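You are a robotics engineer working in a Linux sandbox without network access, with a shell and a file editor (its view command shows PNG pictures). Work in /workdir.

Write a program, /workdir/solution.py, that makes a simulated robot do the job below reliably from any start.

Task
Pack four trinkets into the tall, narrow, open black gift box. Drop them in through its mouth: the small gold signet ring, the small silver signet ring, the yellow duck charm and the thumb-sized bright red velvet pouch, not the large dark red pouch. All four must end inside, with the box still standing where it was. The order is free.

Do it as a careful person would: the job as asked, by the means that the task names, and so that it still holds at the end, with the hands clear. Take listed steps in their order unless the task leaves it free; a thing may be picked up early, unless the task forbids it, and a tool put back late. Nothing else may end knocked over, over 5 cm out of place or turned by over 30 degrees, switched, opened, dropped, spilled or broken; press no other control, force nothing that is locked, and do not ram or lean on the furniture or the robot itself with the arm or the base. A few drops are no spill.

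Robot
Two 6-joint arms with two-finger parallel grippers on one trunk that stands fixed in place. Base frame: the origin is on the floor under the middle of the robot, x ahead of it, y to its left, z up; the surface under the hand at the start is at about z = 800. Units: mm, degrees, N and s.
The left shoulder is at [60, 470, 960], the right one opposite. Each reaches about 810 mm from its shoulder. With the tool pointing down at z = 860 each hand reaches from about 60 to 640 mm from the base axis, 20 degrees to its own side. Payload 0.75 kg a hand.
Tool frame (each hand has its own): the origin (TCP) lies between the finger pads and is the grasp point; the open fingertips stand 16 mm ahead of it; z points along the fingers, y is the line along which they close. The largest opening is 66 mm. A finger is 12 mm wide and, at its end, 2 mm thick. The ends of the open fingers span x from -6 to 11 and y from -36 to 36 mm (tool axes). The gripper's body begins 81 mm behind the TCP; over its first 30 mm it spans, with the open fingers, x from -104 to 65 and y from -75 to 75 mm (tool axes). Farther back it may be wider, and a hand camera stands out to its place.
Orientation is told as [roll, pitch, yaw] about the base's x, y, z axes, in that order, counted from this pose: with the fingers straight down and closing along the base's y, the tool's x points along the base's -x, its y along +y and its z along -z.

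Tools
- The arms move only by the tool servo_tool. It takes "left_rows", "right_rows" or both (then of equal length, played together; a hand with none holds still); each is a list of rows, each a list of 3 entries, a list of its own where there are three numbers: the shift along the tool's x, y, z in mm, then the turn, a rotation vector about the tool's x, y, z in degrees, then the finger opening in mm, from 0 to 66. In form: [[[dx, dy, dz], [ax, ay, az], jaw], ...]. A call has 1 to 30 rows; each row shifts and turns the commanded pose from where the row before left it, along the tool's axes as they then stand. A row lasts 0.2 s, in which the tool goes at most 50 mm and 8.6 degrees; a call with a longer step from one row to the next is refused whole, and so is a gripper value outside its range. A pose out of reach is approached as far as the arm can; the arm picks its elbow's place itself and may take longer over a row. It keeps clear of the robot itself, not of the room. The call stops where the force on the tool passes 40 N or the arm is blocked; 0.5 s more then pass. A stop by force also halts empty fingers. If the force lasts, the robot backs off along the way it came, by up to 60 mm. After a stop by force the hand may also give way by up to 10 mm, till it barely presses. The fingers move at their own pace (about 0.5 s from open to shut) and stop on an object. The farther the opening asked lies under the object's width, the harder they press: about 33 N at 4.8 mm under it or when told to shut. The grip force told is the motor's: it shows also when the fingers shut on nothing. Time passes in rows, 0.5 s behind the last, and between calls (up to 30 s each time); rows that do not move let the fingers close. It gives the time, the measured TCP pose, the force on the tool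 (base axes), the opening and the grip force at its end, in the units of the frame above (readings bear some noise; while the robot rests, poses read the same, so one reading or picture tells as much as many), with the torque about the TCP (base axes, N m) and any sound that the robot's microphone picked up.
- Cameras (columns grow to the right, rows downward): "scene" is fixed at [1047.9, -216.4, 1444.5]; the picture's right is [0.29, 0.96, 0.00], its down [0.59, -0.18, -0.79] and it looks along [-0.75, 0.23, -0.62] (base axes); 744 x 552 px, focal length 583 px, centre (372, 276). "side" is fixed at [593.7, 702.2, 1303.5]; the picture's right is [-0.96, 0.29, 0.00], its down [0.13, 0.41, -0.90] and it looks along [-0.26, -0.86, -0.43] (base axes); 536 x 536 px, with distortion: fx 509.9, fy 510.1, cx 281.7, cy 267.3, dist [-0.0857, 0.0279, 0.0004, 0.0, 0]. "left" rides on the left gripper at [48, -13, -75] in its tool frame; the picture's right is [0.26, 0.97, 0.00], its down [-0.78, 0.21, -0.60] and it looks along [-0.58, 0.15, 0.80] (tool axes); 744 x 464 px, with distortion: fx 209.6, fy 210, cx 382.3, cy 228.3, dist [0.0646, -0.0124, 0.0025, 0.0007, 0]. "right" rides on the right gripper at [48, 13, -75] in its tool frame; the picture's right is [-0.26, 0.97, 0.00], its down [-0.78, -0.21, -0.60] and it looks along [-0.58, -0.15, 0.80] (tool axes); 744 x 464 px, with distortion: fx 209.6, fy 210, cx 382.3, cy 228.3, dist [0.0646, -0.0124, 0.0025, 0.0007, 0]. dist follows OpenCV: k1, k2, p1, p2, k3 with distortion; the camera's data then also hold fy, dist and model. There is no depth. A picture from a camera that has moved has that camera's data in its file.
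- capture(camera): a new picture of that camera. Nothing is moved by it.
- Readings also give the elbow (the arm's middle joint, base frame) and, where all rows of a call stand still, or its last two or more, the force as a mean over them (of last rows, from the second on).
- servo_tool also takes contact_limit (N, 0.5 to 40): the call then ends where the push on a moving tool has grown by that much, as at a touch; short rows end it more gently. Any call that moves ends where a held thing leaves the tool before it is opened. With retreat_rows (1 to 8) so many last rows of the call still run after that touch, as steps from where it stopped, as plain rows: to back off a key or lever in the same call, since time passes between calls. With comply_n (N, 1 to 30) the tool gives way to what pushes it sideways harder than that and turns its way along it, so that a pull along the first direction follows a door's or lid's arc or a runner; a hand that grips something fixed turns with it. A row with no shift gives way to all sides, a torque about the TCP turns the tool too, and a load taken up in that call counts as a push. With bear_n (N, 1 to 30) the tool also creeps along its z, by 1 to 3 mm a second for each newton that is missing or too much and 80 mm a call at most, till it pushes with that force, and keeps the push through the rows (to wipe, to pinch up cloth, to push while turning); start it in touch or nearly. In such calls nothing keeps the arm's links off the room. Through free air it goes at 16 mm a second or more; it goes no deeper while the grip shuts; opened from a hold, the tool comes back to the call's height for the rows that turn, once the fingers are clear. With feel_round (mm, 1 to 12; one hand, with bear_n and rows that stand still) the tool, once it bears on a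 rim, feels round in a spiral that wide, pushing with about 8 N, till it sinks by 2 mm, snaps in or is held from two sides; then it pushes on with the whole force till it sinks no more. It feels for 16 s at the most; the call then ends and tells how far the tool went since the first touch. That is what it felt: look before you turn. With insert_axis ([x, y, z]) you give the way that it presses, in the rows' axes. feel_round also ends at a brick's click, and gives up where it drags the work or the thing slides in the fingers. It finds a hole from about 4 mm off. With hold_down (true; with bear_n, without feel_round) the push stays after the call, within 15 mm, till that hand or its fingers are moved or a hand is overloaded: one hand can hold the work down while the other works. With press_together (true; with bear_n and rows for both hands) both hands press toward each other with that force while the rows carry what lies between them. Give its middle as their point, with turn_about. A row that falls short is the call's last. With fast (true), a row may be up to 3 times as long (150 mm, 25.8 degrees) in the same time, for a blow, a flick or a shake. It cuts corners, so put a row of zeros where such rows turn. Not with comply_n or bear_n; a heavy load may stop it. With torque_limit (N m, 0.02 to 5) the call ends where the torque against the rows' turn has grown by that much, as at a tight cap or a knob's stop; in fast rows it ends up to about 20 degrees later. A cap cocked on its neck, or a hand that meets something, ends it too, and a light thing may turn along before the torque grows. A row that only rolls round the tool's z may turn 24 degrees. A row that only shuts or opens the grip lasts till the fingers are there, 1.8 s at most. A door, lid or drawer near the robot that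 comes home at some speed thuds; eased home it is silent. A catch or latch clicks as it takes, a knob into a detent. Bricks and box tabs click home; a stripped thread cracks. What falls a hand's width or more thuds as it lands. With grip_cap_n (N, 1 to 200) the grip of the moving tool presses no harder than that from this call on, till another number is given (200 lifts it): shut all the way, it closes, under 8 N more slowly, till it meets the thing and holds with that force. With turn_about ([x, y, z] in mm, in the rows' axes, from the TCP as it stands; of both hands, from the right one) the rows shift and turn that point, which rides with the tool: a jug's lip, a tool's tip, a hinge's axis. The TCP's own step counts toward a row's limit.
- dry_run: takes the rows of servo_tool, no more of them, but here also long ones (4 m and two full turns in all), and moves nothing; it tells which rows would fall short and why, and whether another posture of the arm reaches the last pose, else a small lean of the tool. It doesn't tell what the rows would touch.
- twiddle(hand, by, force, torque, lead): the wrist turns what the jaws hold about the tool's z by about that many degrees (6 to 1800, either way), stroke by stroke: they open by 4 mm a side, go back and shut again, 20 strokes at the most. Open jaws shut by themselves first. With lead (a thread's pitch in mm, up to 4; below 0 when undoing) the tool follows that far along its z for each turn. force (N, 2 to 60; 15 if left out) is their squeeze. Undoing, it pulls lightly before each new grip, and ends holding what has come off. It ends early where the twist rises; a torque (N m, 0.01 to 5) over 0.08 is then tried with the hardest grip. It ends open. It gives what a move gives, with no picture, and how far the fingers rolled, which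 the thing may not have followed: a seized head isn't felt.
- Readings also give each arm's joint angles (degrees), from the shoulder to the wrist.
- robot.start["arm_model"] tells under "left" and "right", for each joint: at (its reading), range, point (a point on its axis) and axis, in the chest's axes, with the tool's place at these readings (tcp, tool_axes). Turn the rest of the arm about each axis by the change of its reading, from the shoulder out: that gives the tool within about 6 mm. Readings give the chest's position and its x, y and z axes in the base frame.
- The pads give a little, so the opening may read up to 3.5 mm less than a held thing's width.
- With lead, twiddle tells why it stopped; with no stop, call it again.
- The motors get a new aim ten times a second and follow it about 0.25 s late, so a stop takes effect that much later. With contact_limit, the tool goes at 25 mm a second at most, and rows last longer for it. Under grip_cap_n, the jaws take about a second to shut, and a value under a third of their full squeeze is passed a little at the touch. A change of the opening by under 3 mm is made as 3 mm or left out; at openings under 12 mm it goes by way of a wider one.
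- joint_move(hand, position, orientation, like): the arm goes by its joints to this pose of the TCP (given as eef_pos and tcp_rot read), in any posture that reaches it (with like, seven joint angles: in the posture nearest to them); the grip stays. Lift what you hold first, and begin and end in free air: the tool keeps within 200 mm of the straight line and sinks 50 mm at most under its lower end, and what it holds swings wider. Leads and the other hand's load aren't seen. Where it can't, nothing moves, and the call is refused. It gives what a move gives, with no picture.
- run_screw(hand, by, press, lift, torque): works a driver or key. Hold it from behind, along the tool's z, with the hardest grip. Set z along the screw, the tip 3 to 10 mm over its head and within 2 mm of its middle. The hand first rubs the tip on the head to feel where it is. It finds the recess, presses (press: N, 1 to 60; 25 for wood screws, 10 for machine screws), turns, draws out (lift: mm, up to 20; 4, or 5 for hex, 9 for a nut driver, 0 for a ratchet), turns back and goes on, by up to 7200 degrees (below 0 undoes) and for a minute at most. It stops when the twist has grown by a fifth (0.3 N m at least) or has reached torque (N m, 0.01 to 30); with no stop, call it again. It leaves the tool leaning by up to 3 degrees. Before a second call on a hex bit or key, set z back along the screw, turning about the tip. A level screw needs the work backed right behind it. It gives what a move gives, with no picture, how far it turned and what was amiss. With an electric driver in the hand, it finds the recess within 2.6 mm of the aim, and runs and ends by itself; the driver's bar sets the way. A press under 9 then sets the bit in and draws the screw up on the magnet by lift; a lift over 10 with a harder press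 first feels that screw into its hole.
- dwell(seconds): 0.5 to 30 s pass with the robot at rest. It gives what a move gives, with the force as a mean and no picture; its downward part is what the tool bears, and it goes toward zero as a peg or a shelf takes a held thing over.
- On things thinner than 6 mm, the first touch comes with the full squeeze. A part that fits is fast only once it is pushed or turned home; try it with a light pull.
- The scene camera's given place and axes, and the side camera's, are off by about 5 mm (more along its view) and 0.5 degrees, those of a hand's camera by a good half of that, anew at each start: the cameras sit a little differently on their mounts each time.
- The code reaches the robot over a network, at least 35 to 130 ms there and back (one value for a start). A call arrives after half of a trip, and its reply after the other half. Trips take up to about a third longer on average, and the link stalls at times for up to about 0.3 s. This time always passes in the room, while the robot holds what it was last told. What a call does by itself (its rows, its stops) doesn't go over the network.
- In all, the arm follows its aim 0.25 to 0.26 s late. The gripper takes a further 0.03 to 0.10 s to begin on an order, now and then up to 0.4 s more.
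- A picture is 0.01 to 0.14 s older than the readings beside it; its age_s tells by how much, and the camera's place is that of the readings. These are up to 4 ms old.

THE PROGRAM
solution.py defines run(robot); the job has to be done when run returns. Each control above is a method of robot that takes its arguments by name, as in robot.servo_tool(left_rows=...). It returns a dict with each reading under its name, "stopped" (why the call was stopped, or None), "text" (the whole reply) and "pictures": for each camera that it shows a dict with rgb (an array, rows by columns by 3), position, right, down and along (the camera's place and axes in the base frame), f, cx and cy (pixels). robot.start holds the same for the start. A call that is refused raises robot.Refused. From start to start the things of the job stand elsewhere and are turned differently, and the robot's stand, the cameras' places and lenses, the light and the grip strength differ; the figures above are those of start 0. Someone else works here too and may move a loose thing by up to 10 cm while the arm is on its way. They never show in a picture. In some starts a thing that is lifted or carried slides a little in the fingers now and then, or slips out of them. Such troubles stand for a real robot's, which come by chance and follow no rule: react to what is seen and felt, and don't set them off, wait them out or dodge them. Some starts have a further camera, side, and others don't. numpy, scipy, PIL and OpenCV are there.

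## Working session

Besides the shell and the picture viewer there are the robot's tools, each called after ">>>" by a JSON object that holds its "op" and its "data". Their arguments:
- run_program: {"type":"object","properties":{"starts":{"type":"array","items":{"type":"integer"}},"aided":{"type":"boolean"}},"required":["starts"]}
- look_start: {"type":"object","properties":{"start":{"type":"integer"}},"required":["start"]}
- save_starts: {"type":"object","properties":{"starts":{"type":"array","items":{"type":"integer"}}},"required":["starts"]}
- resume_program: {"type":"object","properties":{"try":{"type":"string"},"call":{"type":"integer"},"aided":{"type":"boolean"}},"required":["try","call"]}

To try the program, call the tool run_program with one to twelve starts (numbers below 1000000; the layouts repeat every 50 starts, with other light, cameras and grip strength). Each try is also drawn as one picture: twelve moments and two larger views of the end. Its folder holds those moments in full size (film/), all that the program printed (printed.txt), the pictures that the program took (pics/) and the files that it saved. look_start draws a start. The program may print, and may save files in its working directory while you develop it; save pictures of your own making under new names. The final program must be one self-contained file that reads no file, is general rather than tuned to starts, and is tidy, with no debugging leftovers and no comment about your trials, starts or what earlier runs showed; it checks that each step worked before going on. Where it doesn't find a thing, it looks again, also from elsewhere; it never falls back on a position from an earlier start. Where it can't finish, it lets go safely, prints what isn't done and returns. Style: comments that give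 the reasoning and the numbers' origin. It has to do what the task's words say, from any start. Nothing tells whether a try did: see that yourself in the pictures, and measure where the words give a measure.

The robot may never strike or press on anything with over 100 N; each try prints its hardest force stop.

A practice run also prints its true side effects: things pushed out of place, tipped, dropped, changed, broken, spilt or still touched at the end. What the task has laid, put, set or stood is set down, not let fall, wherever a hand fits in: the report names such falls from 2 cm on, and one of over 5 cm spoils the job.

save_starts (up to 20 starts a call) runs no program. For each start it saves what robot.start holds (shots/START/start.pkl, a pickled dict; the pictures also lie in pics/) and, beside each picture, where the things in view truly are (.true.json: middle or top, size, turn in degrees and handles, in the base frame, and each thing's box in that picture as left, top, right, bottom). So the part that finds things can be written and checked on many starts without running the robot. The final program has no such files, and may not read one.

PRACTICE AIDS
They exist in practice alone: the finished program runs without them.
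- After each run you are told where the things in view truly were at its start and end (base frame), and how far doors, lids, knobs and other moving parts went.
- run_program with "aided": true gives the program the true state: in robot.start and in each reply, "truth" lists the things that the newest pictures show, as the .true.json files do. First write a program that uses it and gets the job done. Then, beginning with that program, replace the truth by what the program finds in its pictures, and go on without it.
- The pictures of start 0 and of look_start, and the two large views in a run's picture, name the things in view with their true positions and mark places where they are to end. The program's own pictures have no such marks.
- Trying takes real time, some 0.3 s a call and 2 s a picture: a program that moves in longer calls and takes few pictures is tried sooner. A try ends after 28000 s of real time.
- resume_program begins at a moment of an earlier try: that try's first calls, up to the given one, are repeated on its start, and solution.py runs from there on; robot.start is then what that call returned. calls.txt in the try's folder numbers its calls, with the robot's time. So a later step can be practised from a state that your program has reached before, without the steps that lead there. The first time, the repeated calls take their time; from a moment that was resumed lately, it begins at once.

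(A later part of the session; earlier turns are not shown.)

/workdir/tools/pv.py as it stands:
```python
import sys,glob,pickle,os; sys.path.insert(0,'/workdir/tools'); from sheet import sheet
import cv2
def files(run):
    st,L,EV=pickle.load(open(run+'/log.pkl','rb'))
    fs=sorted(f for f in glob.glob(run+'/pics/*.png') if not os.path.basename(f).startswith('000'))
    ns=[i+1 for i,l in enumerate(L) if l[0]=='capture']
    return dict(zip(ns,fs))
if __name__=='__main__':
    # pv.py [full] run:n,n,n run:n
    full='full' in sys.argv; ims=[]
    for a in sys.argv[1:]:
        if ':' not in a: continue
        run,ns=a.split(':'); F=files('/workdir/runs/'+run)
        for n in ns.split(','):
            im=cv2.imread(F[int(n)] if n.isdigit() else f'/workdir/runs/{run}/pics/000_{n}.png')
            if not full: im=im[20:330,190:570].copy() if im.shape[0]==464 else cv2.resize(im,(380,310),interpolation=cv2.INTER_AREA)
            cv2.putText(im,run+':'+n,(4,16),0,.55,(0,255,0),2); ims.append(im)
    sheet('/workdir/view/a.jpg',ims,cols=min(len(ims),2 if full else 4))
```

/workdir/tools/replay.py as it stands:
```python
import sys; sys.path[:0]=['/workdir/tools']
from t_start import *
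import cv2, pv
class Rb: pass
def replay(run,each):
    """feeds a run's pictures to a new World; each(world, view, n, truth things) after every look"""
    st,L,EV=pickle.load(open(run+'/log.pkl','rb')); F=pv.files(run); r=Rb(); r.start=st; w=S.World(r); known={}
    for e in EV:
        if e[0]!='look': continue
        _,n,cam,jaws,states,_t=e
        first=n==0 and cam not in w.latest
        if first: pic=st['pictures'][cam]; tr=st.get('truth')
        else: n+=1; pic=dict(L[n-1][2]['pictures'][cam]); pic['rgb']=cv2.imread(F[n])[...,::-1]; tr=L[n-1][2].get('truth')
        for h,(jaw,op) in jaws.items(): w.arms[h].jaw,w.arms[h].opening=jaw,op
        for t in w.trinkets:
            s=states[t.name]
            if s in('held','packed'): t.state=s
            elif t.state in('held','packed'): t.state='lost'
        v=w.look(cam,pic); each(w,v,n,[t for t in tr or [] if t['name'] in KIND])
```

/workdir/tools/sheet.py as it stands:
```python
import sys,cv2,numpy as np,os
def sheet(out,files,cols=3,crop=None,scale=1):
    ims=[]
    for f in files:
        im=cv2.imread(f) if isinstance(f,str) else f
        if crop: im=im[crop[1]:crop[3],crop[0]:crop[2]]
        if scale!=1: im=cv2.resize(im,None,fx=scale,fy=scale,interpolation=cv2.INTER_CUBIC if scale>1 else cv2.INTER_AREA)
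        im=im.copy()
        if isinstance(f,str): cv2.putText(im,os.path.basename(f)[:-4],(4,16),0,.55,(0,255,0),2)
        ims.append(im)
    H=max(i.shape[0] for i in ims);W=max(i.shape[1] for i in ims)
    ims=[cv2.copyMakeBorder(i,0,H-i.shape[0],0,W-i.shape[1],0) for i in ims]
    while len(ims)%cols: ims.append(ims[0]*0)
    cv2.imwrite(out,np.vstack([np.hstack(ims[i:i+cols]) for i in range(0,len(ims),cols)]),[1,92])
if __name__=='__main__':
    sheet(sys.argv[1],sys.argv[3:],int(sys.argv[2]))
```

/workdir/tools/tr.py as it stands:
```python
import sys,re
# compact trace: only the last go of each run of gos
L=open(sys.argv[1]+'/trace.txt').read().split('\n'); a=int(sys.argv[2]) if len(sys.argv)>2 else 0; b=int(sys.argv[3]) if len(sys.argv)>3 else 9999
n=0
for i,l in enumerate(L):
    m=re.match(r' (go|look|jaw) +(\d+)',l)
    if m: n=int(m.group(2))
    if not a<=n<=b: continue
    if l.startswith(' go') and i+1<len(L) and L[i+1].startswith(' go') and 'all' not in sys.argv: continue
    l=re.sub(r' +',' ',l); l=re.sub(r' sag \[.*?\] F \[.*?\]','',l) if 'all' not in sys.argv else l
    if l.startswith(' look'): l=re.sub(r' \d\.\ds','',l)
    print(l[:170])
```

>>> {"op": "run_program", "data": {"starts": [50,52,53,54,55,56,57,58,59,60,61,62], "aided": true}}

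```text
start 50: the program ran to its end; ended at 271 s after 174 calls; force stops 0; side effects: none; picture: runs/009_start50/film.png
truly, at the start (base frame, mm): signet ring middle [417.0, 185.0, 803.0], turned 95.0 degrees; tall gift box middle [405.0, 30.0, 838.0], turned -58.0 degrees; signet ring middle [465.0, -209.0, 803.0], turned 43.0 degrees; duck charm middle [613.0, 49.0, 817.0], turned -46.0 degrees; velvet bead pouch middle [661.0, -159.0, 818.0], turned -69.0 degrees; wide shallow drawer middle [493.0, 11.0, 698.0], slid to 0.0 (shut 0.0, open 360.0); red jar lid middle [615.0, 290.0, 867.0], turned -90.0 degrees
truly, at the end (base frame, mm): tall gift box middle [405.0, 30.0, 838.0], turned -58.0 degrees; velvet bead pouch middle [389.0, 32.0, 826.0], turned -83.0 degrees; big satin scrunchie middle [400.0, -550.0, 815.0], turned -90.0 degrees; blue jar lid middle [615.0, 365.0, 867.0], turned -90.0 degrees; red jar lid middle [615.0, 290.0, 867.0], turned -90.0 degrees; white jar lid middle [615.0, 440.0, 867.0], turned -90.0 degrees; blue bead jar middle [615.0, 365.0, 835.0], turned -90.0 degrees; red bead jar middle [615.0, 290.0, 835.0], turned -90.0 degrees; white bead jar middle [615.0, 440.0, 835.0], turned -90.0 degrees; wing earring card middle [449.0, 604.0, 801.0], turned -90.0 degrees; index card middle [615.0, -470.0, 801.0], turned -90.0 degrees; bangle middle [620.0, 530.0, 803.0], turned -90.0 degrees; small satin scrunchie middle [400.0, -680.0, 814.0], turned -90.0 degrees
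truly, parts that move: wide shallow drawer slides from 0 (shut) to 360 (open) mm: 0 at the start, 0 to 0 on the way, 0 at the end; tare key slides from 0 (shut) to 2 (open) mm: -0 at the start, -0 to -0 on the way, -0 at the end; spray bottle trigger turns from 0 (shut) to 20 (open) degrees: -0 at the start, -0 to -0 on the way, -0 at the end; embosser lever turns from 0 (shut) to 45 (open) degrees: -0 at the start, -0 to -0 on the way, -0 at the end; counter plus key slides from 0 (shut) to 2 (open) mm: -0 at the start, -0 to -0 on the way, -0 at the end
All four trinkets are in the box.

start 52: the program ran to its end; ended at 253 s after 162 calls; force stops 0; side effects: none; picture: runs/009_start52/film.png
truly, at the start (base frame, mm): signet ring middle [435.0, 28.0, 803.0], turned -136.0 degrees; tall gift box middle [422.0, 160.0, 838.0], turned 24.0 degrees; signet ring middle [355.0, -166.0, 803.0], turned -86.0 degrees; duck charm middle [584.0, 248.0, 817.0], turned -27.0 degrees; velvet bead pouch middle [623.0, -176.0, 818.0], turned -52.0 degrees; red jar lid middle [565.0, 340.0, 867.0], turned -90.0 degrees; red bead jar middle [565.0, 340.0, 835.0], turned -90.0 degrees; blue jar lid middle [565.0, 415.0, 867.0], turned -90.0 degrees; wide shallow drawer middle [443.0, 61.0, 698.0], slid to 0.0 (shut 0.0, open 360.0); blue bead jar middle [565.0, 415.0, 835.0], turned -90.0 degrees; tall gift box lid middle [630.0, 50.0, 808.0], turned -90.0 degrees; big satin scrunchie middle [350.0, -500.0, 815.0], turned -90.0 degrees; white jar lid middle [565.0, 490.0, 867.0], turned -90.0 degrees
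truly, at the end (base frame, mm): tall gift box middle [422.0, 160.0, 838.0], turned 24.0 degrees; red jar lid middle [565.0, 340.0, 867.0], turned -90.0 degrees; big satin scrunchie middle [350.0, -500.0, 815.0], turned -90.0 degrees; blue jar lid middle [565.0, 415.0, 867.0], turned -90.0 degrees; red bead jar middle [565.0, 340.0, 835.0], turned -90.0 degrees; white jar lid middle [565.0, 490.0, 867.0], turned -90.0 degrees; blue bead jar middle [565.0, 415.0, 835.0], turned -90.0 degrees; white bead jar middle [565.0, 490.0, 835.0], turned -90.0 degrees; index card middle [565.0, -420.0, 801.0], turned -90.0 degrees; small satin scrunchie middle [350.0, -630.0, 814.0], turned -90.0 degrees; spray bottle trigger middle [753.0, 335.0, 1025.0], turned to -0.0 degrees (shut 0.0, open 20.0); wing earring card middle [399.0, 654.0, 801.0], turned -90.0 degrees; bangle middle [570.0, 580.0, 803.0], turned -90.0 degrees; index card middle [660.0, -420.0, 801.0], turned -90.0 degrees; resin pendant middle [680.0, 340.0, 803.0], turned 0.0 degrees; rubber stamp middle [630.0, -540.0, 839.0], turned 0.0 degrees
truly, parts that move: wide shallow drawer slides from 0 (shut) to 360 (open) mm: 0 at the start, 0 to 0 on the way, 0 at the end; spray bottle trigger turns from 0 (shut) to 20 (open) degrees: -0 at the start, -0 to -0 on the way, -0 at the end; tare key slides from 0 (shut) to 2 (open) mm: -0 at the start, -0 to -0 on the way, -0 at the end; embosser lever turns from 0 (shut) to 45 (open) degrees: -0 at the start, -0 to -0 on the way, -0 at the end; counter plus key slides from 0 (shut) to 2 (open) mm: -0 at the start, -0 to -0 on the way, -0 at the end
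All four trinkets are in the box.

start 53: the program ran to its end; ended at 270 s after 166 calls; force stops 0; side effects: none; picture: runs/009_start53/film.png
truly, at the start (base frame, mm): signet ring middle [386.0, 48.0, 803.0], turned -3.0 degrees; tall gift box middle [345.0, 152.0, 838.0], turned 11.0 degrees; signet ring middle [427.0, -112.0, 803.0], turned -145.0 degrees; duck charm middle [610.0, 142.0, 817.0], turned 79.0 degrees; velvet bead pouch middle [511.0, -67.0, 818.0], turned -9.0 degrees; wide shallow drawer middle [393.0, 61.0, 698.0], slid to 0.0 (shut 0.0, open 360.0); tall gift box lid middle [580.0, 50.0, 808.0], turned -90.0 degrees; red jar lid middle [515.0, 340.0, 867.0], turned -90.0 degrees; red bead jar middle [515.0, 340.0, 835.0], turned -90.0 degrees; pliers middle [658.0, -122.0, 808.0], turned -82.0 degrees
truly, at the end (base frame, mm): tall gift box middle [345.0, 152.0, 838.0], turned 11.0 degrees; duck charm middle [340.0, 151.0, 821.0], turned 77.0 degrees; velvet bead pouch middle [357.0, 156.0, 827.0], turned 21.0 degrees; red jar lid middle [515.0, 340.0, 867.0], turned -90.0 degrees; blue jar lid middle [515.0, 415.0, 867.0], turned -90.0 degrees; red bead jar middle [515.0, 340.0, 835.0], turned -90.0 degrees; big satin scrunchie middle [300.0, -500.0, 815.0], turned -90.0 degrees; white jar lid middle [515.0, 490.0, 867.0], turned -90.0 degrees; blue bead jar middle [515.0, 415.0, 835.0], turned -90.0 degrees; index card middle [515.0, -420.0, 801.0], turned -90.0 degrees; white bead jar middle [515.0, 490.0, 835.0], turned -90.0 degrees; spray bottle trigger middle [703.0, 335.0, 1025.0], turned to -0.0 degrees (shut 0.0, open 20.0); small satin scrunchie middle [300.0, -630.0, 814.0], turned -90.0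 degrees; index card middle [610.0, -420.0, 801.0], turned -90.0 degrees; resin pendant middle [630.0, 340.0, 803.0], turned 0.0 degrees; resin pendant middle [630.0, 395.0, 803.0], turned 0.0 degrees
truly, parts that move: wide shallow drawer slides from 0 (shut) to 360 (open) mm: 0 at the start, 0 to 0 on the way, 0 at the end; spray bottle trigger turns from 0 (shut) to 20 (open) degrees: -0 at the start, -0 to -0 on the way, -0 at the end; tare key slides from 0 (shut) to 2 (open) mm: -0 at the start, -0 to -0 on the way, -0 at the end; embosser lever turns from 0 (shut) to 45 (open) degrees: -0 at the start, -0 to -0 on the way, -0 at the end
All four trinkets are in the box.

start 54: the program ran to its end; ended at 297 s after 184 calls; force stops 0; side effects: none; picture: runs/009_start54/film.png
truly, at the start (base frame, mm): signet ring middle [368.0, 82.0, 803.0], turned 63.0 degrees; tall gift box middle [411.0, -102.0, 838.0], turned -77.0 degrees; signet ring middle [490.0, -47.0, 803.0], turned -61.0 degrees; duck charm middle [598.0, 102.0, 817.0], turned 35.0 degrees; velvet bead pouch middle [528.0, -261.0, 818.0], turned -168.0 degrees; red jar lid middle [565.0, 240.0, 867.0], turned -90.0 degrees; wide shallow drawer middle [443.0, -39.0, 698.0], slid to 0.0 (shut 0.0, open 360.0); red bead jar middle [565.0, 240.0, 835.0], turned -90.0 degrees; tall gift box lid middle [630.0, -50.0, 808.0], turned -90.0 degrees; blue jar lid middle [565.0, 315.0, 867.0], turned -90.0 degrees; blue bead jar middle [565.0, 315.0, 835.0], turned -90.0 degrees
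truly, at the end (base frame, mm): tall gift box middle [408.0, -103.0, 838.0], turned -76.0 degrees; velvet bead pouch middle [397.0, -94.0, 827.0], turned -131.0 degrees; blue jar lid middle [565.0, 315.0, 867.0], turned -90.0 degrees; white jar lid middle [565.0, 390.0, 867.0], turned -90.0 degrees; red jar lid middle [565.0, 240.0, 867.0], turned -90.0 degrees; blue bead jar middle [565.0, 315.0, 835.0], turned -90.0 degrees; white bead jar middle [565.0, 390.0, 835.0], turned -90.0 degrees; red bead jar middle [565.0, 240.0, 835.0], turned -90.0 degrees; wing earring card middle [399.0, 554.0, 801.0], turned -90.0 degrees; big satin scrunchie middle [350.0, -600.0, 815.0], turned -90.0 degrees; bangle middle [570.0, 480.0, 803.0], turned -90.0 degrees; index card middle [565.0, -520.0, 801.0], turned -90.0 degrees; bangle middle [570.0, 565.0, 803.0], turned -90.0 degrees; spray bottle trigger middle [753.0, 235.0, 1025.0], turned to -0.0 degrees (shut 0.0, open 20.0); resin pendant middle [680.0, 350.0, 803.0], turned 0.0 degrees; resin pendant middle [680.0, 295.0, 803.0], turned 0.0 degrees
truly, parts that move: wide shallow drawer slides from 0 (shut) to 360 (open) mm: 0 at the start, 0 to 0 on the way, 0 at the end; spray bottle trigger turns from 0 (shut) to 20 (open) degrees: -0 at the start, -0 to -0 on the way, -0 at the end; embosser lever turns from 0 (shut) to 45 (open) degrees: -0 at the start, -0 to -0 on the way, -0 at the end; tare key slides from 0 (shut) to 2 (open) mm: -0 at the start, -0 to -0 on the way, -0 at the end
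Setback: the first ring has been moved
All four trinkets are in the box.

start 55: the program ran to its end; ended at 257 s after 160 calls; force stops 0; side effects: none; picture: runs/009_start55/film.png
truly, at the start (base frame, mm): signet ring middle [441.0, 107.0, 803.0], turned 103.0 degrees; tall gift box middle [385.0, -98.0, 838.0], turned -122.0 degrees; signet ring middle [511.0, -190.0, 803.0], turned -140.0 degrees; duck charm middle [573.0, 29.0, 817.0], turned 126.0 degrees; velvet bead pouch middle [513.0, -115.0, 818.0], turned -169.0 degrees; red jar lid middle [565.0, 240.0, 867.0], turned -90.0 degrees; red bead jar middle [565.0, 240.0, 835.0], turned -90.0 degrees; wide shallow drawer middle [443.0, -39.0, 698.0], slid to 0.0 (shut 0.0, open 360.0); blue jar lid middle [565.0, 315.0, 867.0], turned -90.0 degrees; blue bead jar middle [565.0, 315.0, 835.0], turned -90.0 degrees
truly, at the end (base frame, mm): tall gift box middle [385.0, -98.0, 838.0], turned -122.0 degrees; velvet bead pouch middle [386.0, -115.0, 827.0], turned -142.0 degrees; blue jar lid middle [565.0, 315.0, 867.0], turned -90.0 degrees; white jar lid middle [565.0, 390.0, 867.0], turned -90.0 degrees; red jar lid middle [565.0, 240.0, 867.0], turned -90.0 degrees; blue bead jar middle [565.0, 315.0, 835.0], turned -90.0 degrees; white bead jar middle [565.0, 390.0, 835.0], turned -90.0 degrees; red bead jar middle [565.0, 240.0, 835.0], turned -90.0 degrees; wing earring card middle [399.0, 554.0, 801.0], turned -90.0 degrees; big satin scrunchie middle [350.0, -600.0, 815.0], turned -90.0 degrees; bangle middle [570.0, 480.0, 803.0], turned -90.0 degrees; index card middle [565.0, -520.0, 801.0], turned -90.0 degrees; bangle middle [570.0, 565.0, 803.0], turned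 -90.0 degrees; spray bottle trigger middle [753.0, 235.0, 1025.0], turned to -0.0 degrees (shut 0.0, open 20.0); resin pendant middle [680.0, 350.0, 803.0], turned 0.0 degrees; resin pendant middle [680.0, 295.0, 803.0], turned 0.0 degrees
truly, parts that move: wide shallow drawer slides from 0 (shut) to 360 (open) mm: 0 at the start, 0 to 0 on the way, 0 at the end; tare key slides from 0 (shut) to 2 (open) mm: -0 at the start, -0 to -0 on the way, -0 at the end; spray bottle trigger turns from 0 (shut) to 20 (open) degrees: -0 at the start, -0 to -0 on the way, -0 at the end; embosser lever turns from 0 (shut) to 45 (open) degrees: -0 at the start, -0 to -0 on the way, -0 at the end
All four trinkets are in the box.

start 56: the program ran to its end; ended at 269 s after 167 calls; force stops 0; side effects: none; picture: runs/009_start56/film.png
truly, at the start (base frame, mm): signet ring middle [449.0, 256.0, 803.0], turned 32.0 degrees; tall gift box middle [493.0, 27.0, 838.0], turned -28.0 degrees; signet ring middle [473.0, -56.0, 803.0], turned -51.0 degrees; duck charm middle [620.0, 200.0, 817.0], turned -78.0 degrees; velvet bead pouch middle [566.0, -109.0, 818.0], turned -103.0 degrees; red jar lid middle [565.0, 290.0, 867.0], turned -90.0 degrees; wide shallow drawer middle [443.0, 11.0, 698.0], slid to 0.0 (shut 0.0, open 360.0); blue jar lid middle [565.0, 365.0, 867.0], turned -90.0 degrees; red bead jar middle [565.0, 290.0, 835.0], turned -90.0 degrees; tall gift box lid middle [630.0, 0.0, 808.0], turned -90.0 degrees; blue bead jar middle [565.0, 365.0, 835.0], turned -90.0 degrees; white jar lid middle [565.0, 440.0, 867.0], turned -90.0 degrees
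truly, at the end (base frame, mm): tall gift box middle [492.0, 29.0, 838.0], turned -27.0 degrees; duck charm middle [485.0, 47.0, 812.0], turned -162.0 degrees; velvet bead pouch middle [495.0, 15.0, 826.0], turned -131.0 degrees; blue jar lid middle [565.0, 365.0, 867.0], turned -90.0 degrees; red jar lid middle [565.0, 290.0, 867.0], turned -90.0 degrees; white jar lid middle [565.0, 440.0, 867.0], turned -90.0 degrees; big satin scrunchie middle [350.0, -550.0, 815.0], turned -90.0 degrees; blue bead jar middle [565.0, 365.0, 835.0], turned -90.0 degrees; red bead jar middle [565.0, 290.0, 835.0], turned -90.0 degrees; white bead jar middle [565.0, 440.0, 835.0], turned -90.0 degrees; index card middle [565.0, -470.0, 801.0], turned -90.0 degrees; wing earring card middle [399.0, 604.0, 801.0], turned -90.0 degrees; bangle middle [570.0, 530.0, 803.0], turned -90.0 degrees; spray bottle trigger middle [753.0, 285.0, 1025.0], turned to -0.0 degrees (shut 0.0, open 20.0); small satin scrunchie middle [350.0, -680.0, 814.0], turned -90.0 degrees; resin pendant middle [680.0, 345.0, 803.0], turned 0.0 degrees
truly, parts that move: wide shallow drawer slides from 0 (shut) to 360 (open) mm: 0 at the start, 0 to 0 on the way, 0 at the end; spray bottle trigger turns from 0 (shut) to 20 (open) degrees: -0 at the start, -0 to -0 on the way, -0 at the end; embosser lever turns from 0 (shut) to 45 (open) degrees: -0 at the start, -0 to -0 on the way, -0 at the end; tare key slides from 0 (shut) to 2 (open) mm: -0 at the start, -0 to -0 on the way, -0 at the end
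All four trinkets are in the box.

start 57: the program ran to its end; ended at 249 s after 161 calls; force stops 0; side effects: none; picture: runs/009_start57/film.png
truly, at the start (base frame, mm): signet ring middle [422.0, 71.0, 803.0], turned 97.0 degrees; tall gift box middle [456.0, -111.0, 838.0], turned 68.0 degrees; signet ring middle [292.0, -106.0, 803.0], turned 12.0 degrees; duck charm middle [568.0, 144.0, 817.0], turned -162.0 degrees; velvet bead pouch middle [466.0, -287.0, 818.0], turned 34.0 degrees; red jar lid middle [515.0, 240.0, 867.0], turned -90.0 degrees; red bead jar middle [515.0, 240.0, 835.0], turned -90.0 degrees; blue jar lid middle [515.0, 315.0, 867.0], turned -90.0 degrees; wide shallow drawer middle [393.0, -39.0, 698.0], slid to 0.0 (shut 0.0, open 360.0); blue bead jar middle [515.0, 315.0, 835.0], turned -90.0 degrees; tall gift box lid middle [580.0, -50.0, 808.0], turned -90.0 degrees; pliers middle [658.0, -222.0, 808.0], turned -82.0 degrees; index card middle [515.0, -520.0, 801.0], turned -90.0 degrees; white jar lid middle [515.0, 390.0, 867.0], turned -90.0 degrees
truly, at the end (base frame, mm): tall gift box middle [454.0, -111.0, 838.0], turned 68.0 degrees; duck charm middle [448.0, -118.0, 821.0], turned 134.0 degrees; velvet bead pouch middle [470.0, -104.0, 825.0], turned 67.0 degrees; blue jar lid middle [515.0, 315.0, 867.0], turned -90.0 degrees; white jar lid middle [515.0, 390.0, 867.0], turned -90.0 degrees; red jar lid middle [515.0, 240.0, 867.0], turned -90.0 degrees; blue bead jar middle [515.0, 315.0, 835.0], turned -90.0 degrees; white bead jar middle [515.0, 390.0, 835.0], turned -90.0 degrees; red bead jar middle [515.0, 240.0, 835.0], turned -90.0 degrees; wing earring card middle [349.0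, 554.0, 801.0], turned -90.0 degrees; bangle middle [520.0, 480.0, 803.0], turned -90.0 degrees; big satin scrunchie middle [300.0, -600.0, 815.0], turned -90.0 degrees; index card middle [515.0, -520.0, 801.0], turned -90.0 degrees; spray bottle trigger middle [703.0, 235.0, 1025.0], turned to -0.0 degrees (shut 0.0, open 20.0); bangle middle [520.0, 565.0, 803.0], turned -90.0 degrees; resin pendant middle [630.0, 350.0, 803.0], turned 0.0 degrees
truly, parts that move: wide shallow drawer slides from 0 (shut) to 360 (open) mm: 0 at the start, 0 to 0 on the way, 0 at the end; spray bottle trigger turns from 0 (shut) to 20 (open) degrees: -0 at the start, -0 to -0 on the way, -0 at the end; tare key slides from 0 (shut) to 2 (open) mm: -0 at the start, -0 to -0 on the way, -0 at the end; embosser lever turns from 0 (shut) to 45 (open) degrees: -0 at the start, -0 to -0 on the way, -0 at the end
All four trinkets are in the box.

start 58: the program ran to its end; ended at 246 s after 158 calls; force stops 0; side effects: none; picture: runs/009_start58/film.png
truly, at the start (base frame, mm): signet ring middle [451.0, 203.0, 803.0], turned 148.0 degrees; tall gift box middle [544.0, 3.0, 838.0], turned 64.0 degrees; signet ring middle [343.0, -54.0, 803.0], turned 1.0 degrees; duck charm middle [683.0, 137.0, 817.0], turned 86.0 degrees; velvet bead pouch middle [582.0, -199.0, 818.0], turned 117.0 degrees; wide shallow drawer middle [493.0, 61.0, 698.0], slid to 0.0 (shut 0.0, open 360.0); big satin scrunchie middle [400.0, -500.0, 815.0], turned -90.0 degrees
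truly, at the end (base frame, mm): tall gift box middle [544.0, 3.0, 838.0], turned 64.0 degrees; velvet bead pouch middle [543.0, -6.0, 828.0], turned 143.0 degrees; big satin scrunchie middle [400.0, -500.0, 815.0], turned -90.0 degrees; red jar lid middle [615.0, 340.0, 867.0], turned -90.0 degrees; blue jar lid middle [615.0, 415.0, 867.0], turned -90.0 degrees; red bead jar middle [615.0, 340.0, 835.0], turned -90.0 degrees; white jar lid middle [615.0, 490.0, 867.0], turned -90.0 degrees; blue bead jar middle [615.0, 415.0, 835.0], turned -90.0 degrees; small satin scrunchie middle [400.0, -630.0, 814.0], turned -90.0 degrees; index card middle [615.0, -420.0, 801.0], turned -90.0 degrees; white bead jar middle [615.0, 490.0, 835.0], turned -90.0 degrees; wing earring card middle [449.0, 654.0, 801.0], turned -90.0 degrees
truly, parts that move: wide shallow drawer slides from 0 (shut) to 360 (open) mm: 0 at the start, 0 to 0 on the way, 0 at the end; tare key slides from 0 (shut) to 2 (open) mm: -0 at the start, -0 to -0 on the way, -0 at the end; embosser lever turns from 0 (shut) to 45 (open) degrees: -0 at the start, -0 to -0 on the way, -0 at the end; spray bottle trigger turns from 0 (shut) to 20 (open) degrees: -0 at the start, -0 to -0 on the way, -0 at the end; counter plus key slides from 0 (shut) to 2 (open) mm: -0 at the start, -0 to -0 on the way, -0 at the end; counter zero key slides from 0 (shut) to 2 (open) mm: -0 at the start, -0 to -0 on the way, -0 at the end
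All four trinkets are in the box.

start 59: the program ran to its end; ended at 273 s after 166 calls; force stops 0; side effects: none; picture: runs/009_start59/film.png
truly, at the start (base frame, mm): signet ring middle [427.0, 143.0, 803.0], turned 72.0 degrees; tall gift box middle [482.0, 21.0, 838.0], turned -5.0 degrees; signet ring middle [503.0, -188.0, 803.0], turned -22.0 degrees; duck charm middle [570.0, 104.0, 817.0], turned -115.0 degrees; velvet bead pouch middle [561.0, -149.0, 818.0], turned 42.0 degrees; red jar lid middle [565.0, 240.0, 867.0], turned -90.0 degrees; red bead jar middle [565.0, 240.0, 835.0], turned -90.0 degrees; blue jar lid middle [565.0, 315.0, 867.0], turned -90.0 degrees; wide shallow drawer middle [443.0, -39.0, 698.0], slid to 0.0 (shut 0.0, open 360.0); blue bead jar middle [565.0, 315.0, 835.0], turned -90.0 degrees
truly, at the end (base frame, mm): tall gift box middle [482.0, 21.0, 838.0], turned -5.0 degrees; duck charm middle [464.0, 15.0, 810.0], turned 1.0 degrees; velvet bead pouch middle [496.0, 31.0, 828.0], turned 77.0 degrees; blue jar lid middle [565.0, 315.0, 867.0], turned -90.0 degrees; white jar lid middle [565.0, 390.0, 867.0], turned -90.0 degrees; red jar lid middle [565.0, 240.0, 867.0], turned -90.0 degrees; blue bead jar middle [565.0, 315.0, 835.0], turned -90.0 degrees; white bead jar middle [565.0, 390.0, 835.0], turned -90.0 degrees; red bead jar middle [565.0, 240.0, 835.0], turned -90.0 degrees; wing earring card middle [399.0, 554.0, 801.0], turned -90.0 degrees; big satin scrunchie middle [350.0, -600.0, 815.0], turned -90.0 degrees; bangle middle [570.0, 480.0, 803.0], turned -90.0 degrees; index card middle [565.0, -520.0, 801.0], turned -90.0 degrees; bangle middle [570.0, 565.0, 803.0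], turned -90.0 degrees; spray bottle trigger middle [753.0, 235.0, 1025.0], turned to -0.0 degrees (shut 0.0, open 20.0); resin pendant middle [680.0, 350.0, 803.0], turned 0.0 degrees
truly, parts that move: wide shallow drawer slides from 0 (shut) to 360 (open) mm: 0 at the start, 0 to 0 on the way, 0 at the end; spray bottle trigger turns from 0 (shut) to 20 (open) degrees: -0 at the start, -0 to -0 on the way, -0 at the end; embosser lever turns from 0 (shut) to 45 (open) degrees: -0 at the start, -0 to -0 on the way, -0 at the end; tare key slides from 0 (shut) to 2 (open) mm: -0 at the start, -0 to -0 on the way, -0 at the end
All four trinkets are in the box.

start 60: the program ran to its end; ended at 279 s after 182 calls; force stops 0; side effects: none; picture: runs/009_start60/film.png
truly, at the start (base frame, mm): signet ring middle [400.0, 90.0, 803.0], turned 142.0 degrees; tall gift box middle [444.0, -163.0, 838.0], turned -142.0 degrees; signet ring middle [321.0, -225.0, 803.0], turned -126.0 degrees; duck charm middle [591.0, 98.0, 817.0], turned 21.0 degrees; velvet bead pouch middle [531.0, -221.0, 818.0], turned 62.0 degrees; red jar lid middle [515.0, 240.0, 867.0], turned -90.0 degrees; red bead jar middle [515.0, 240.0, 835.0], turned -90.0 degrees; blue jar lid middle [515.0, 315.0, 867.0], turned -90.0 degrees; wide shallow drawer middle [393.0, -39.0, 698.0], slid to 0.0 (shut 0.0, open 360.0); blue bead jar middle [515.0, 315.0, 835.0], turned -90.0 degrees; tall gift box lid middle [580.0, -50.0, 808.0], turned -90.0 degrees; white jar lid middle [515.0, 390.0, 867.0], turned -90.0 degrees
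truly, at the end (base frame, mm): tall gift box middle [443.0, -163.0, 838.0], turned -142.0 degrees; duck charm middle [422.0, -168.0, 808.0], turned -119.0 degrees; velvet bead pouch middle [449.0, -152.0, 820.0], turned -130.0 degrees; blue jar lid middle [515.0, 315.0, 867.0], turned -90.0 degrees; white jar lid middle [515.0, 390.0, 867.0], turned -90.0 degrees; red jar lid middle [515.0, 240.0, 867.0], turned -90.0 degrees; blue bead jar middle [515.0, 315.0, 835.0], turned -90.0 degrees; white bead jar middle [515.0, 390.0, 835.0], turned -90.0 degrees; red bead jar middle [515.0, 240.0, 835.0], turned -90.0 degrees; wing earring card middle [349.0, 554.0, 801.0], turned -90.0 degrees; bangle middle [520.0, 480.0, 803.0], turned -90.0 degrees; big satin scrunchie middle [300.0, -600.0, 815.0], turned -90.0 degrees; index card middle [515.0, -520.0, 801.0], turned -90.0 degrees; spray bottle trigger middle [703.0, 235.0, 1025.0], turned to -0.0 degrees (shut 0.0, open 20.0); bangle middle [520.0, 565.0, 803.0], turned -90.0 degrees; resin pendant middle [630.0, 350.0, 803.0], turned 0.0 degrees
truly, parts that move: wide shallow drawer slides from 0 (shut) to 360 (open) mm: 0 at the start, 0 to 0 on the way, 0 at the end; spray bottle trigger turns from 0 (shut) to 20 (open) degrees: -0 at the start, -0 to -0 on the way, -0 at the end; tare key slides from 0 (shut) to 2 (open) mm: -0 at the start, -0 to -0 on the way, -0 at the end; embosser lever turns from 0 (shut) to 45 (open) degrees: -0 at the start, -0 to -0 on the way, -0 at the end
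Setback: the second ring is gone from its place
All four trinkets are in the box.

start 61: the program ran to its end; ended at 434 s after 250 calls; force stops 0; side effects: none; picture: runs/009_start61/film.png
truly, at the start (base frame, mm): signet ring middle [400.0, 247.0, 803.0], turned 18.0 degrees; tall gift box middle [420.0, 40.0, 838.0], turned -139.0 degrees; signet ring middle [323.0, -183.0, 803.0], turned 105.0 degrees; duck charm middle [628.0, 208.0, 817.0], turned 81.0 degrees; velvet bead pouch middle [642.0, -58.0, 818.0], turned -39.0 degrees; red jar lid middle [565.0, 340.0, 867.0], turned -90.0 degrees; red bead jar middle [565.0, 340.0, 835.0], turned -90.0 degrees; blue jar lid middle [565.0, 415.0, 867.0], turned -90.0 degrees; wide shallow drawer middle [443.0, 61.0, 698.0], slid to 0.0 (shut 0.0, open 360.0); blue bead jar middle [565.0, 415.0, 835.0], turned -90.0 degrees
truly, at the end (base frame, mm): tall gift box middle [420.0, 40.0, 838.0], turned -139.0 degrees; signet ring middle [423.0, 61.0, 806.0], turned 152.0 degrees; velvet bead pouch middle [642.0, -58.0, 818.0], turned -39.0 degrees; big satin scrunchie middle [350.0, -500.0, 815.0], turned -90.0 degrees; red jar lid middle [565.0, 340.0, 867.0], turned -90.0 degrees; blue jar lid middle [565.0, 415.0, 867.0], turned -90.0 degrees; red bead jar middle [565.0, 340.0, 835.0], turned -90.0 degrees; white jar lid middle [565.0, 490.0, 867.0], turned -90.0 degrees; blue bead jar middle [565.0, 415.0, 835.0], turned -90.0 degrees; index card middle [565.0, -420.0, 801.0], turned -90.0 degrees; white bead jar middle [565.0, 490.0, 835.0], turned -90.0 degrees; small satin scrunchie middle [350.0, -630.0, 814.0], turned -90.0 degrees; spray bottle trigger middle [753.0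, 335.0, 1025.0], turned to -0.0 degrees (shut 0.0, open 20.0); wing earring card middle [399.0, 654.0, 801.0], turned -90.0 degrees; index card middle [660.0, -420.0, 801.0], turned -90.0 degrees; rubber stamp middle [630.0, -540.0, 839.0], turned 0.0 degrees
truly, parts that move: wide shallow drawer slides from 0 (shut) to 360 (open) mm: 0 at the start, 0 to 0 on the way, 0 at the end; spray bottle trigger turns from 0 (shut) to 20 (open) degrees: -0 at the start, -0 to -0 on the way, -0 at the end; embosser lever turns from 0 (shut) to 45 (open) degrees: -0 at the start, -0 to -0 on the way, -0 at the end; tare key slides from 0 (shut) to 2 (open) mm: -0 at the start, -0 to -0 on the way, -0 at the end; counter plus key slides from 0 (shut) to 2 (open) mm: -0 at the start, -0 to -0 on the way, -0 at the end; counter zero key slides from 0 (shut) to 2 (open) mm: -0 at the start, -0 to -0 on the way, -0 at the end
Setback: from near, that is not the pouch
Setback: the pouch is nowhere to be seen
Setback: from near, that is not the pouch
Setback: the pouch is nowhere to be seen
Not in the box: pouch

start 62: the program ran to its end; ended at 251 s after 158 calls; force stops 0; side effects: none; picture: runs/009_start62/film.png
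truly, at the start (base frame, mm): signet ring middle [388.0, 151.0, 803.0], turned -132.0 degrees; tall gift box middle [364.0, -24.0, 838.0], turned 90.0 degrees; signet ring middle [331.0, 41.0, 803.0], turned -151.0 degrees; duck charm middle [503.0, 48.0, 817.0], turned -103.0 degrees; velvet bead pouch middle [523.0, -180.0, 818.0], turned -31.0 degrees; red jar lid middle [515.0, 340.0, 867.0], turned -90.0 degrees; red bead jar middle [515.0, 340.0, 835.0], turned -90.0 degrees; tall gift box lid middle [580.0, 50.0, 808.0], turned -90.0 degrees; wide shallow drawer middle [393.0, 61.0, 698.0], slid to 0.0 (shut 0.0, open 360.0); blue jar lid middle [515.0, 415.0, 867.0], turned -90.0 degrees; blue bead jar middle [515.0, 415.0, 835.0], turned -90.0 degrees; spray bottle trigger middle [703.0, 335.0, 1025.0], turned to -0.0 degrees (shut 0.0, open 20.0); white jar lid middle [515.0, 490.0, 867.0], turned -90.0 degrees; resin pendant middle [630.0, 340.0, 803.0], turned 0.0 degrees
truly, at the end (base frame, mm): tall gift box middle [364.0, -23.0, 838.0], turned 90.0 degrees; red jar lid middle [515.0, 340.0, 867.0], turned -90.0 degrees; blue jar lid middle [515.0, 415.0, 867.0], turned -90.0 degrees; red bead jar middle [515.0, 340.0, 835.0], turned -90.0 degrees; big satin scrunchie middle [300.0, -500.0, 815.0], turned -90.0 degrees; white jar lid middle [515.0, 490.0, 867.0], turned -90.0 degrees; blue bead jar middle [515.0, 415.0, 835.0], turned -90.0 degrees; index card middle [515.0, -420.0, 801.0], turned -90.0 degrees; white bead jar middle [515.0, 490.0, 835.0], turned -90.0 degrees; spray bottle trigger middle [703.0, 335.0, 1025.0], turned to -0.0 degrees (shut 0.0, open 20.0); small satin scrunchie middle [300.0, -630.0, 814.0], turned -90.0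 degrees; resin pendant middle [630.0, 340.0, 803.0], turned 0.0 degrees; index card middle [610.0, -420.0, 801.0], turned -90.0 degrees; resin pendant middle [630.0, 395.0, 803.0], turned 0.0 degrees; rubber stamp middle [580.0, -540.0, 839.0], turned 0.0 degrees; bangle middle [520.0, 580.0, 803.0], turned -90.0 degrees
truly, parts that move: wide shallow drawer slides from 0 (shut) to 360 (open) mm: 0 at the start, 0 to 0 on the way, 0 at the end; spray bottle trigger turns from 0 (shut) to 20 (open) degrees: -0 at the start, -0 to -0 on the way, -0 at the end; tare key slides from 0 (shut) to 2 (open) mm: -0 at the start, -0 to -0 on the way, -0 at the end; embosser lever turns from 0 (shut) to 45 (open) degrees: -0 at the start, -0 to -0 on the way, -0 at the end; counter plus key slides from 0 (shut) to 2 (open) mm: -0 at the start, -0 to -0 on the way, -0 at the end
All four trinkets are in the box.
```

```bash
cd /workdir && python3 tools/tr.py runs/009_start61 110 150 | cut -c1-150; grep -h '!!' runs/009_*/trace.txt | cut -c1-200 | sed 's/[0-9]\+//' | sort | uniq -c | sort -rn | head
```

```text
 go 112 left to [424.2 36.3 916.8] err [ 0.4 0.5 -0.5] tip 99.5 q [-51. 53. 44. 2. 77. -2.] op 16.6
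 look 113 left box[422.9 37.9]e3.6
 go 116 left to [424.2 36.3 890.7] err [ 0.3 0.5 -1.3] tip 72.7 q [-51. 54. 47. 2. 73. -2.] op 16.6
 look 117 left box[422.9 37.8]e3.6
 jaw 118 left 26.6 -> 26.5 0.0 at [424.5 37. 888.8] t 193.3
 go 119 left to [424.3 36.2 956.8] err [ 1.1 1.5 -1.3] tip 138.8 q [-51. 52. 37. 2. 85. -2.] op 26.5
 look 120 left box[423. 37.8]e3.7
 plan_grip left pouch cost inf 0.0s
 plan_grip right pouch cost 3.8 yaw 30 lean 43 0.1s
 plan_drop right cost 0.8 yaw 50 lean 23
 plan_drop left cost 0.7 yaw -50 lean 15
 go 123 right to [593.4 -90. 974.6] err [ -2. 2.4 -20.9] tip 136.9 q [36. 49. 52. -5. 39. 11.] op 50.2
 look 124 right 
 plan_grip right pouch cost 3.9 yaw 30 lean 43 0.0s
 go 128 right to [610.4 -80.1 924.6] err [0.8 0.2 1.8] tip 109.8 q [36. 54. 49. -5. 35. 11.] op 50.2
 look 129 right 
>> Setback: from near, that is not the pouch
 go 131 right to [ 330. -330. 1080.] err [-3.2 -1.1 7.4] tip 270.0 q [ 25. -11. 97. 5. 78. -9.] op 66.0
 look 133 scene box[423. 38.]e3.6
 look 134 side box[423. 38.]e3.6
 look 135 left 
 look 136 right 
 go 137 right to [595.7 -94.8 960. ] err [ 0. 0.6 -21. ] tip 121.7 q [34. 54. 42. 3. 52. -1.] op 66.0
 look 138 right 
 go 139 right to [ 570.3 -115.7 960. ] err [-1. 0.7 -3.6] tip 138.9 q [34. 51. 42. 3. 63. -0.] op 66.0
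 look 140 right 
 go 143 left to [570.3 115.7 960. ] err [ -0.3 -0.7 -17.6] tip 124.9 q [-36. 52. 42. 2. 63. -3.] op 65.5
 look 144 left 
 go 147 right to [452.5 -92.6 960. ] err [ -0.7 2.6 -17.9] tip 125.2 q [43. 45. 51. 3. 76. -0.] op 66.0
 look 148 right box[423.1 38.1]e3.6
 go 149 right to [ 603.3 -278.8 960. ] err [-1.9 -1. -1.1] tip 141.9 q [18. 52. 36. 3. 83. 0.] op 66.0
 look 150 right 
```

```bash
cd /workdir && python3 tools/t_appr.py pouch 009 | cut -c1-170
```

```text
009_start50 135:h136 0.97 140:h109 0.97 144:h59 0.97 148:h22 -- 153:h7 0.30
009_start52 119:h142 0.97 124:h109 0.97 128:h62 0.98 132:h17 0.96 136:h20 0.97 141:h6 0.30
009_start53 127:h143 0.99 132:h108 1.00 136:h60 0.99 140:h23 0.98 145:h9 0.96
009_start54 109:h141 0.97 114:h111 0.98 118:h58 0.99 122:h22 0.99 127:h8 0.99
009_start55 121:h139 0.97 126:h106 0.97 130:h58 0.97 134:h20 0.95 139:h7 0.94
009_start56 128:h142 1.00 133:h111 1.00 137:h61 1.00 141:h21 1.00 146:h12 0.96
009_start57 122:h143 0.99 127:h107 0.99 131:h58 0.99 135:h21 0.99 140:h7 0.98
009_start58 119:h141 0.98 124:h109 0.99 128:h59 0.99 132:h20 0.98 137:h10 0.99
009_start59 127:h138 0.98 132:h108 0.98 136:h59 0.98 140:h21 0.97 145:h9 0.87
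009_start60 97:h141 0.98 102:h109 0.99 106:h58 0.99 110:h21 1.00 115:h9 0.97
009_start61 124:h137 -- 129:h109 -- 188:h135 -- 193:h105 --
009_start62 119:h139 0.98 124:h107 0.99 128:h59 0.99 132:h21 0.98 137:h8 0.93
```

```bash
cd /workdir && python3 tools/pv.py 009_start61:124,129,138,140 009_start50:140,144,148,153 && python3 - <<'EOF'
import cv2,sys; sys.path.insert(0,'/workdir/tools'); import pv
F=pv.files('/workdir/runs/009_start61')
a=cv2.imread('/workdir/view/a.jpg'); b=cv2.imread(F[133]); import numpy as np
b=np.pad(b,((0,0),(0,a.shape[1]-b.shape[1]),(0,0)))[250:]
cv2.imwrite('/workdir/view/a.jpg',np.vstack([a,b]))
EOF
```

```text
(no output)
```

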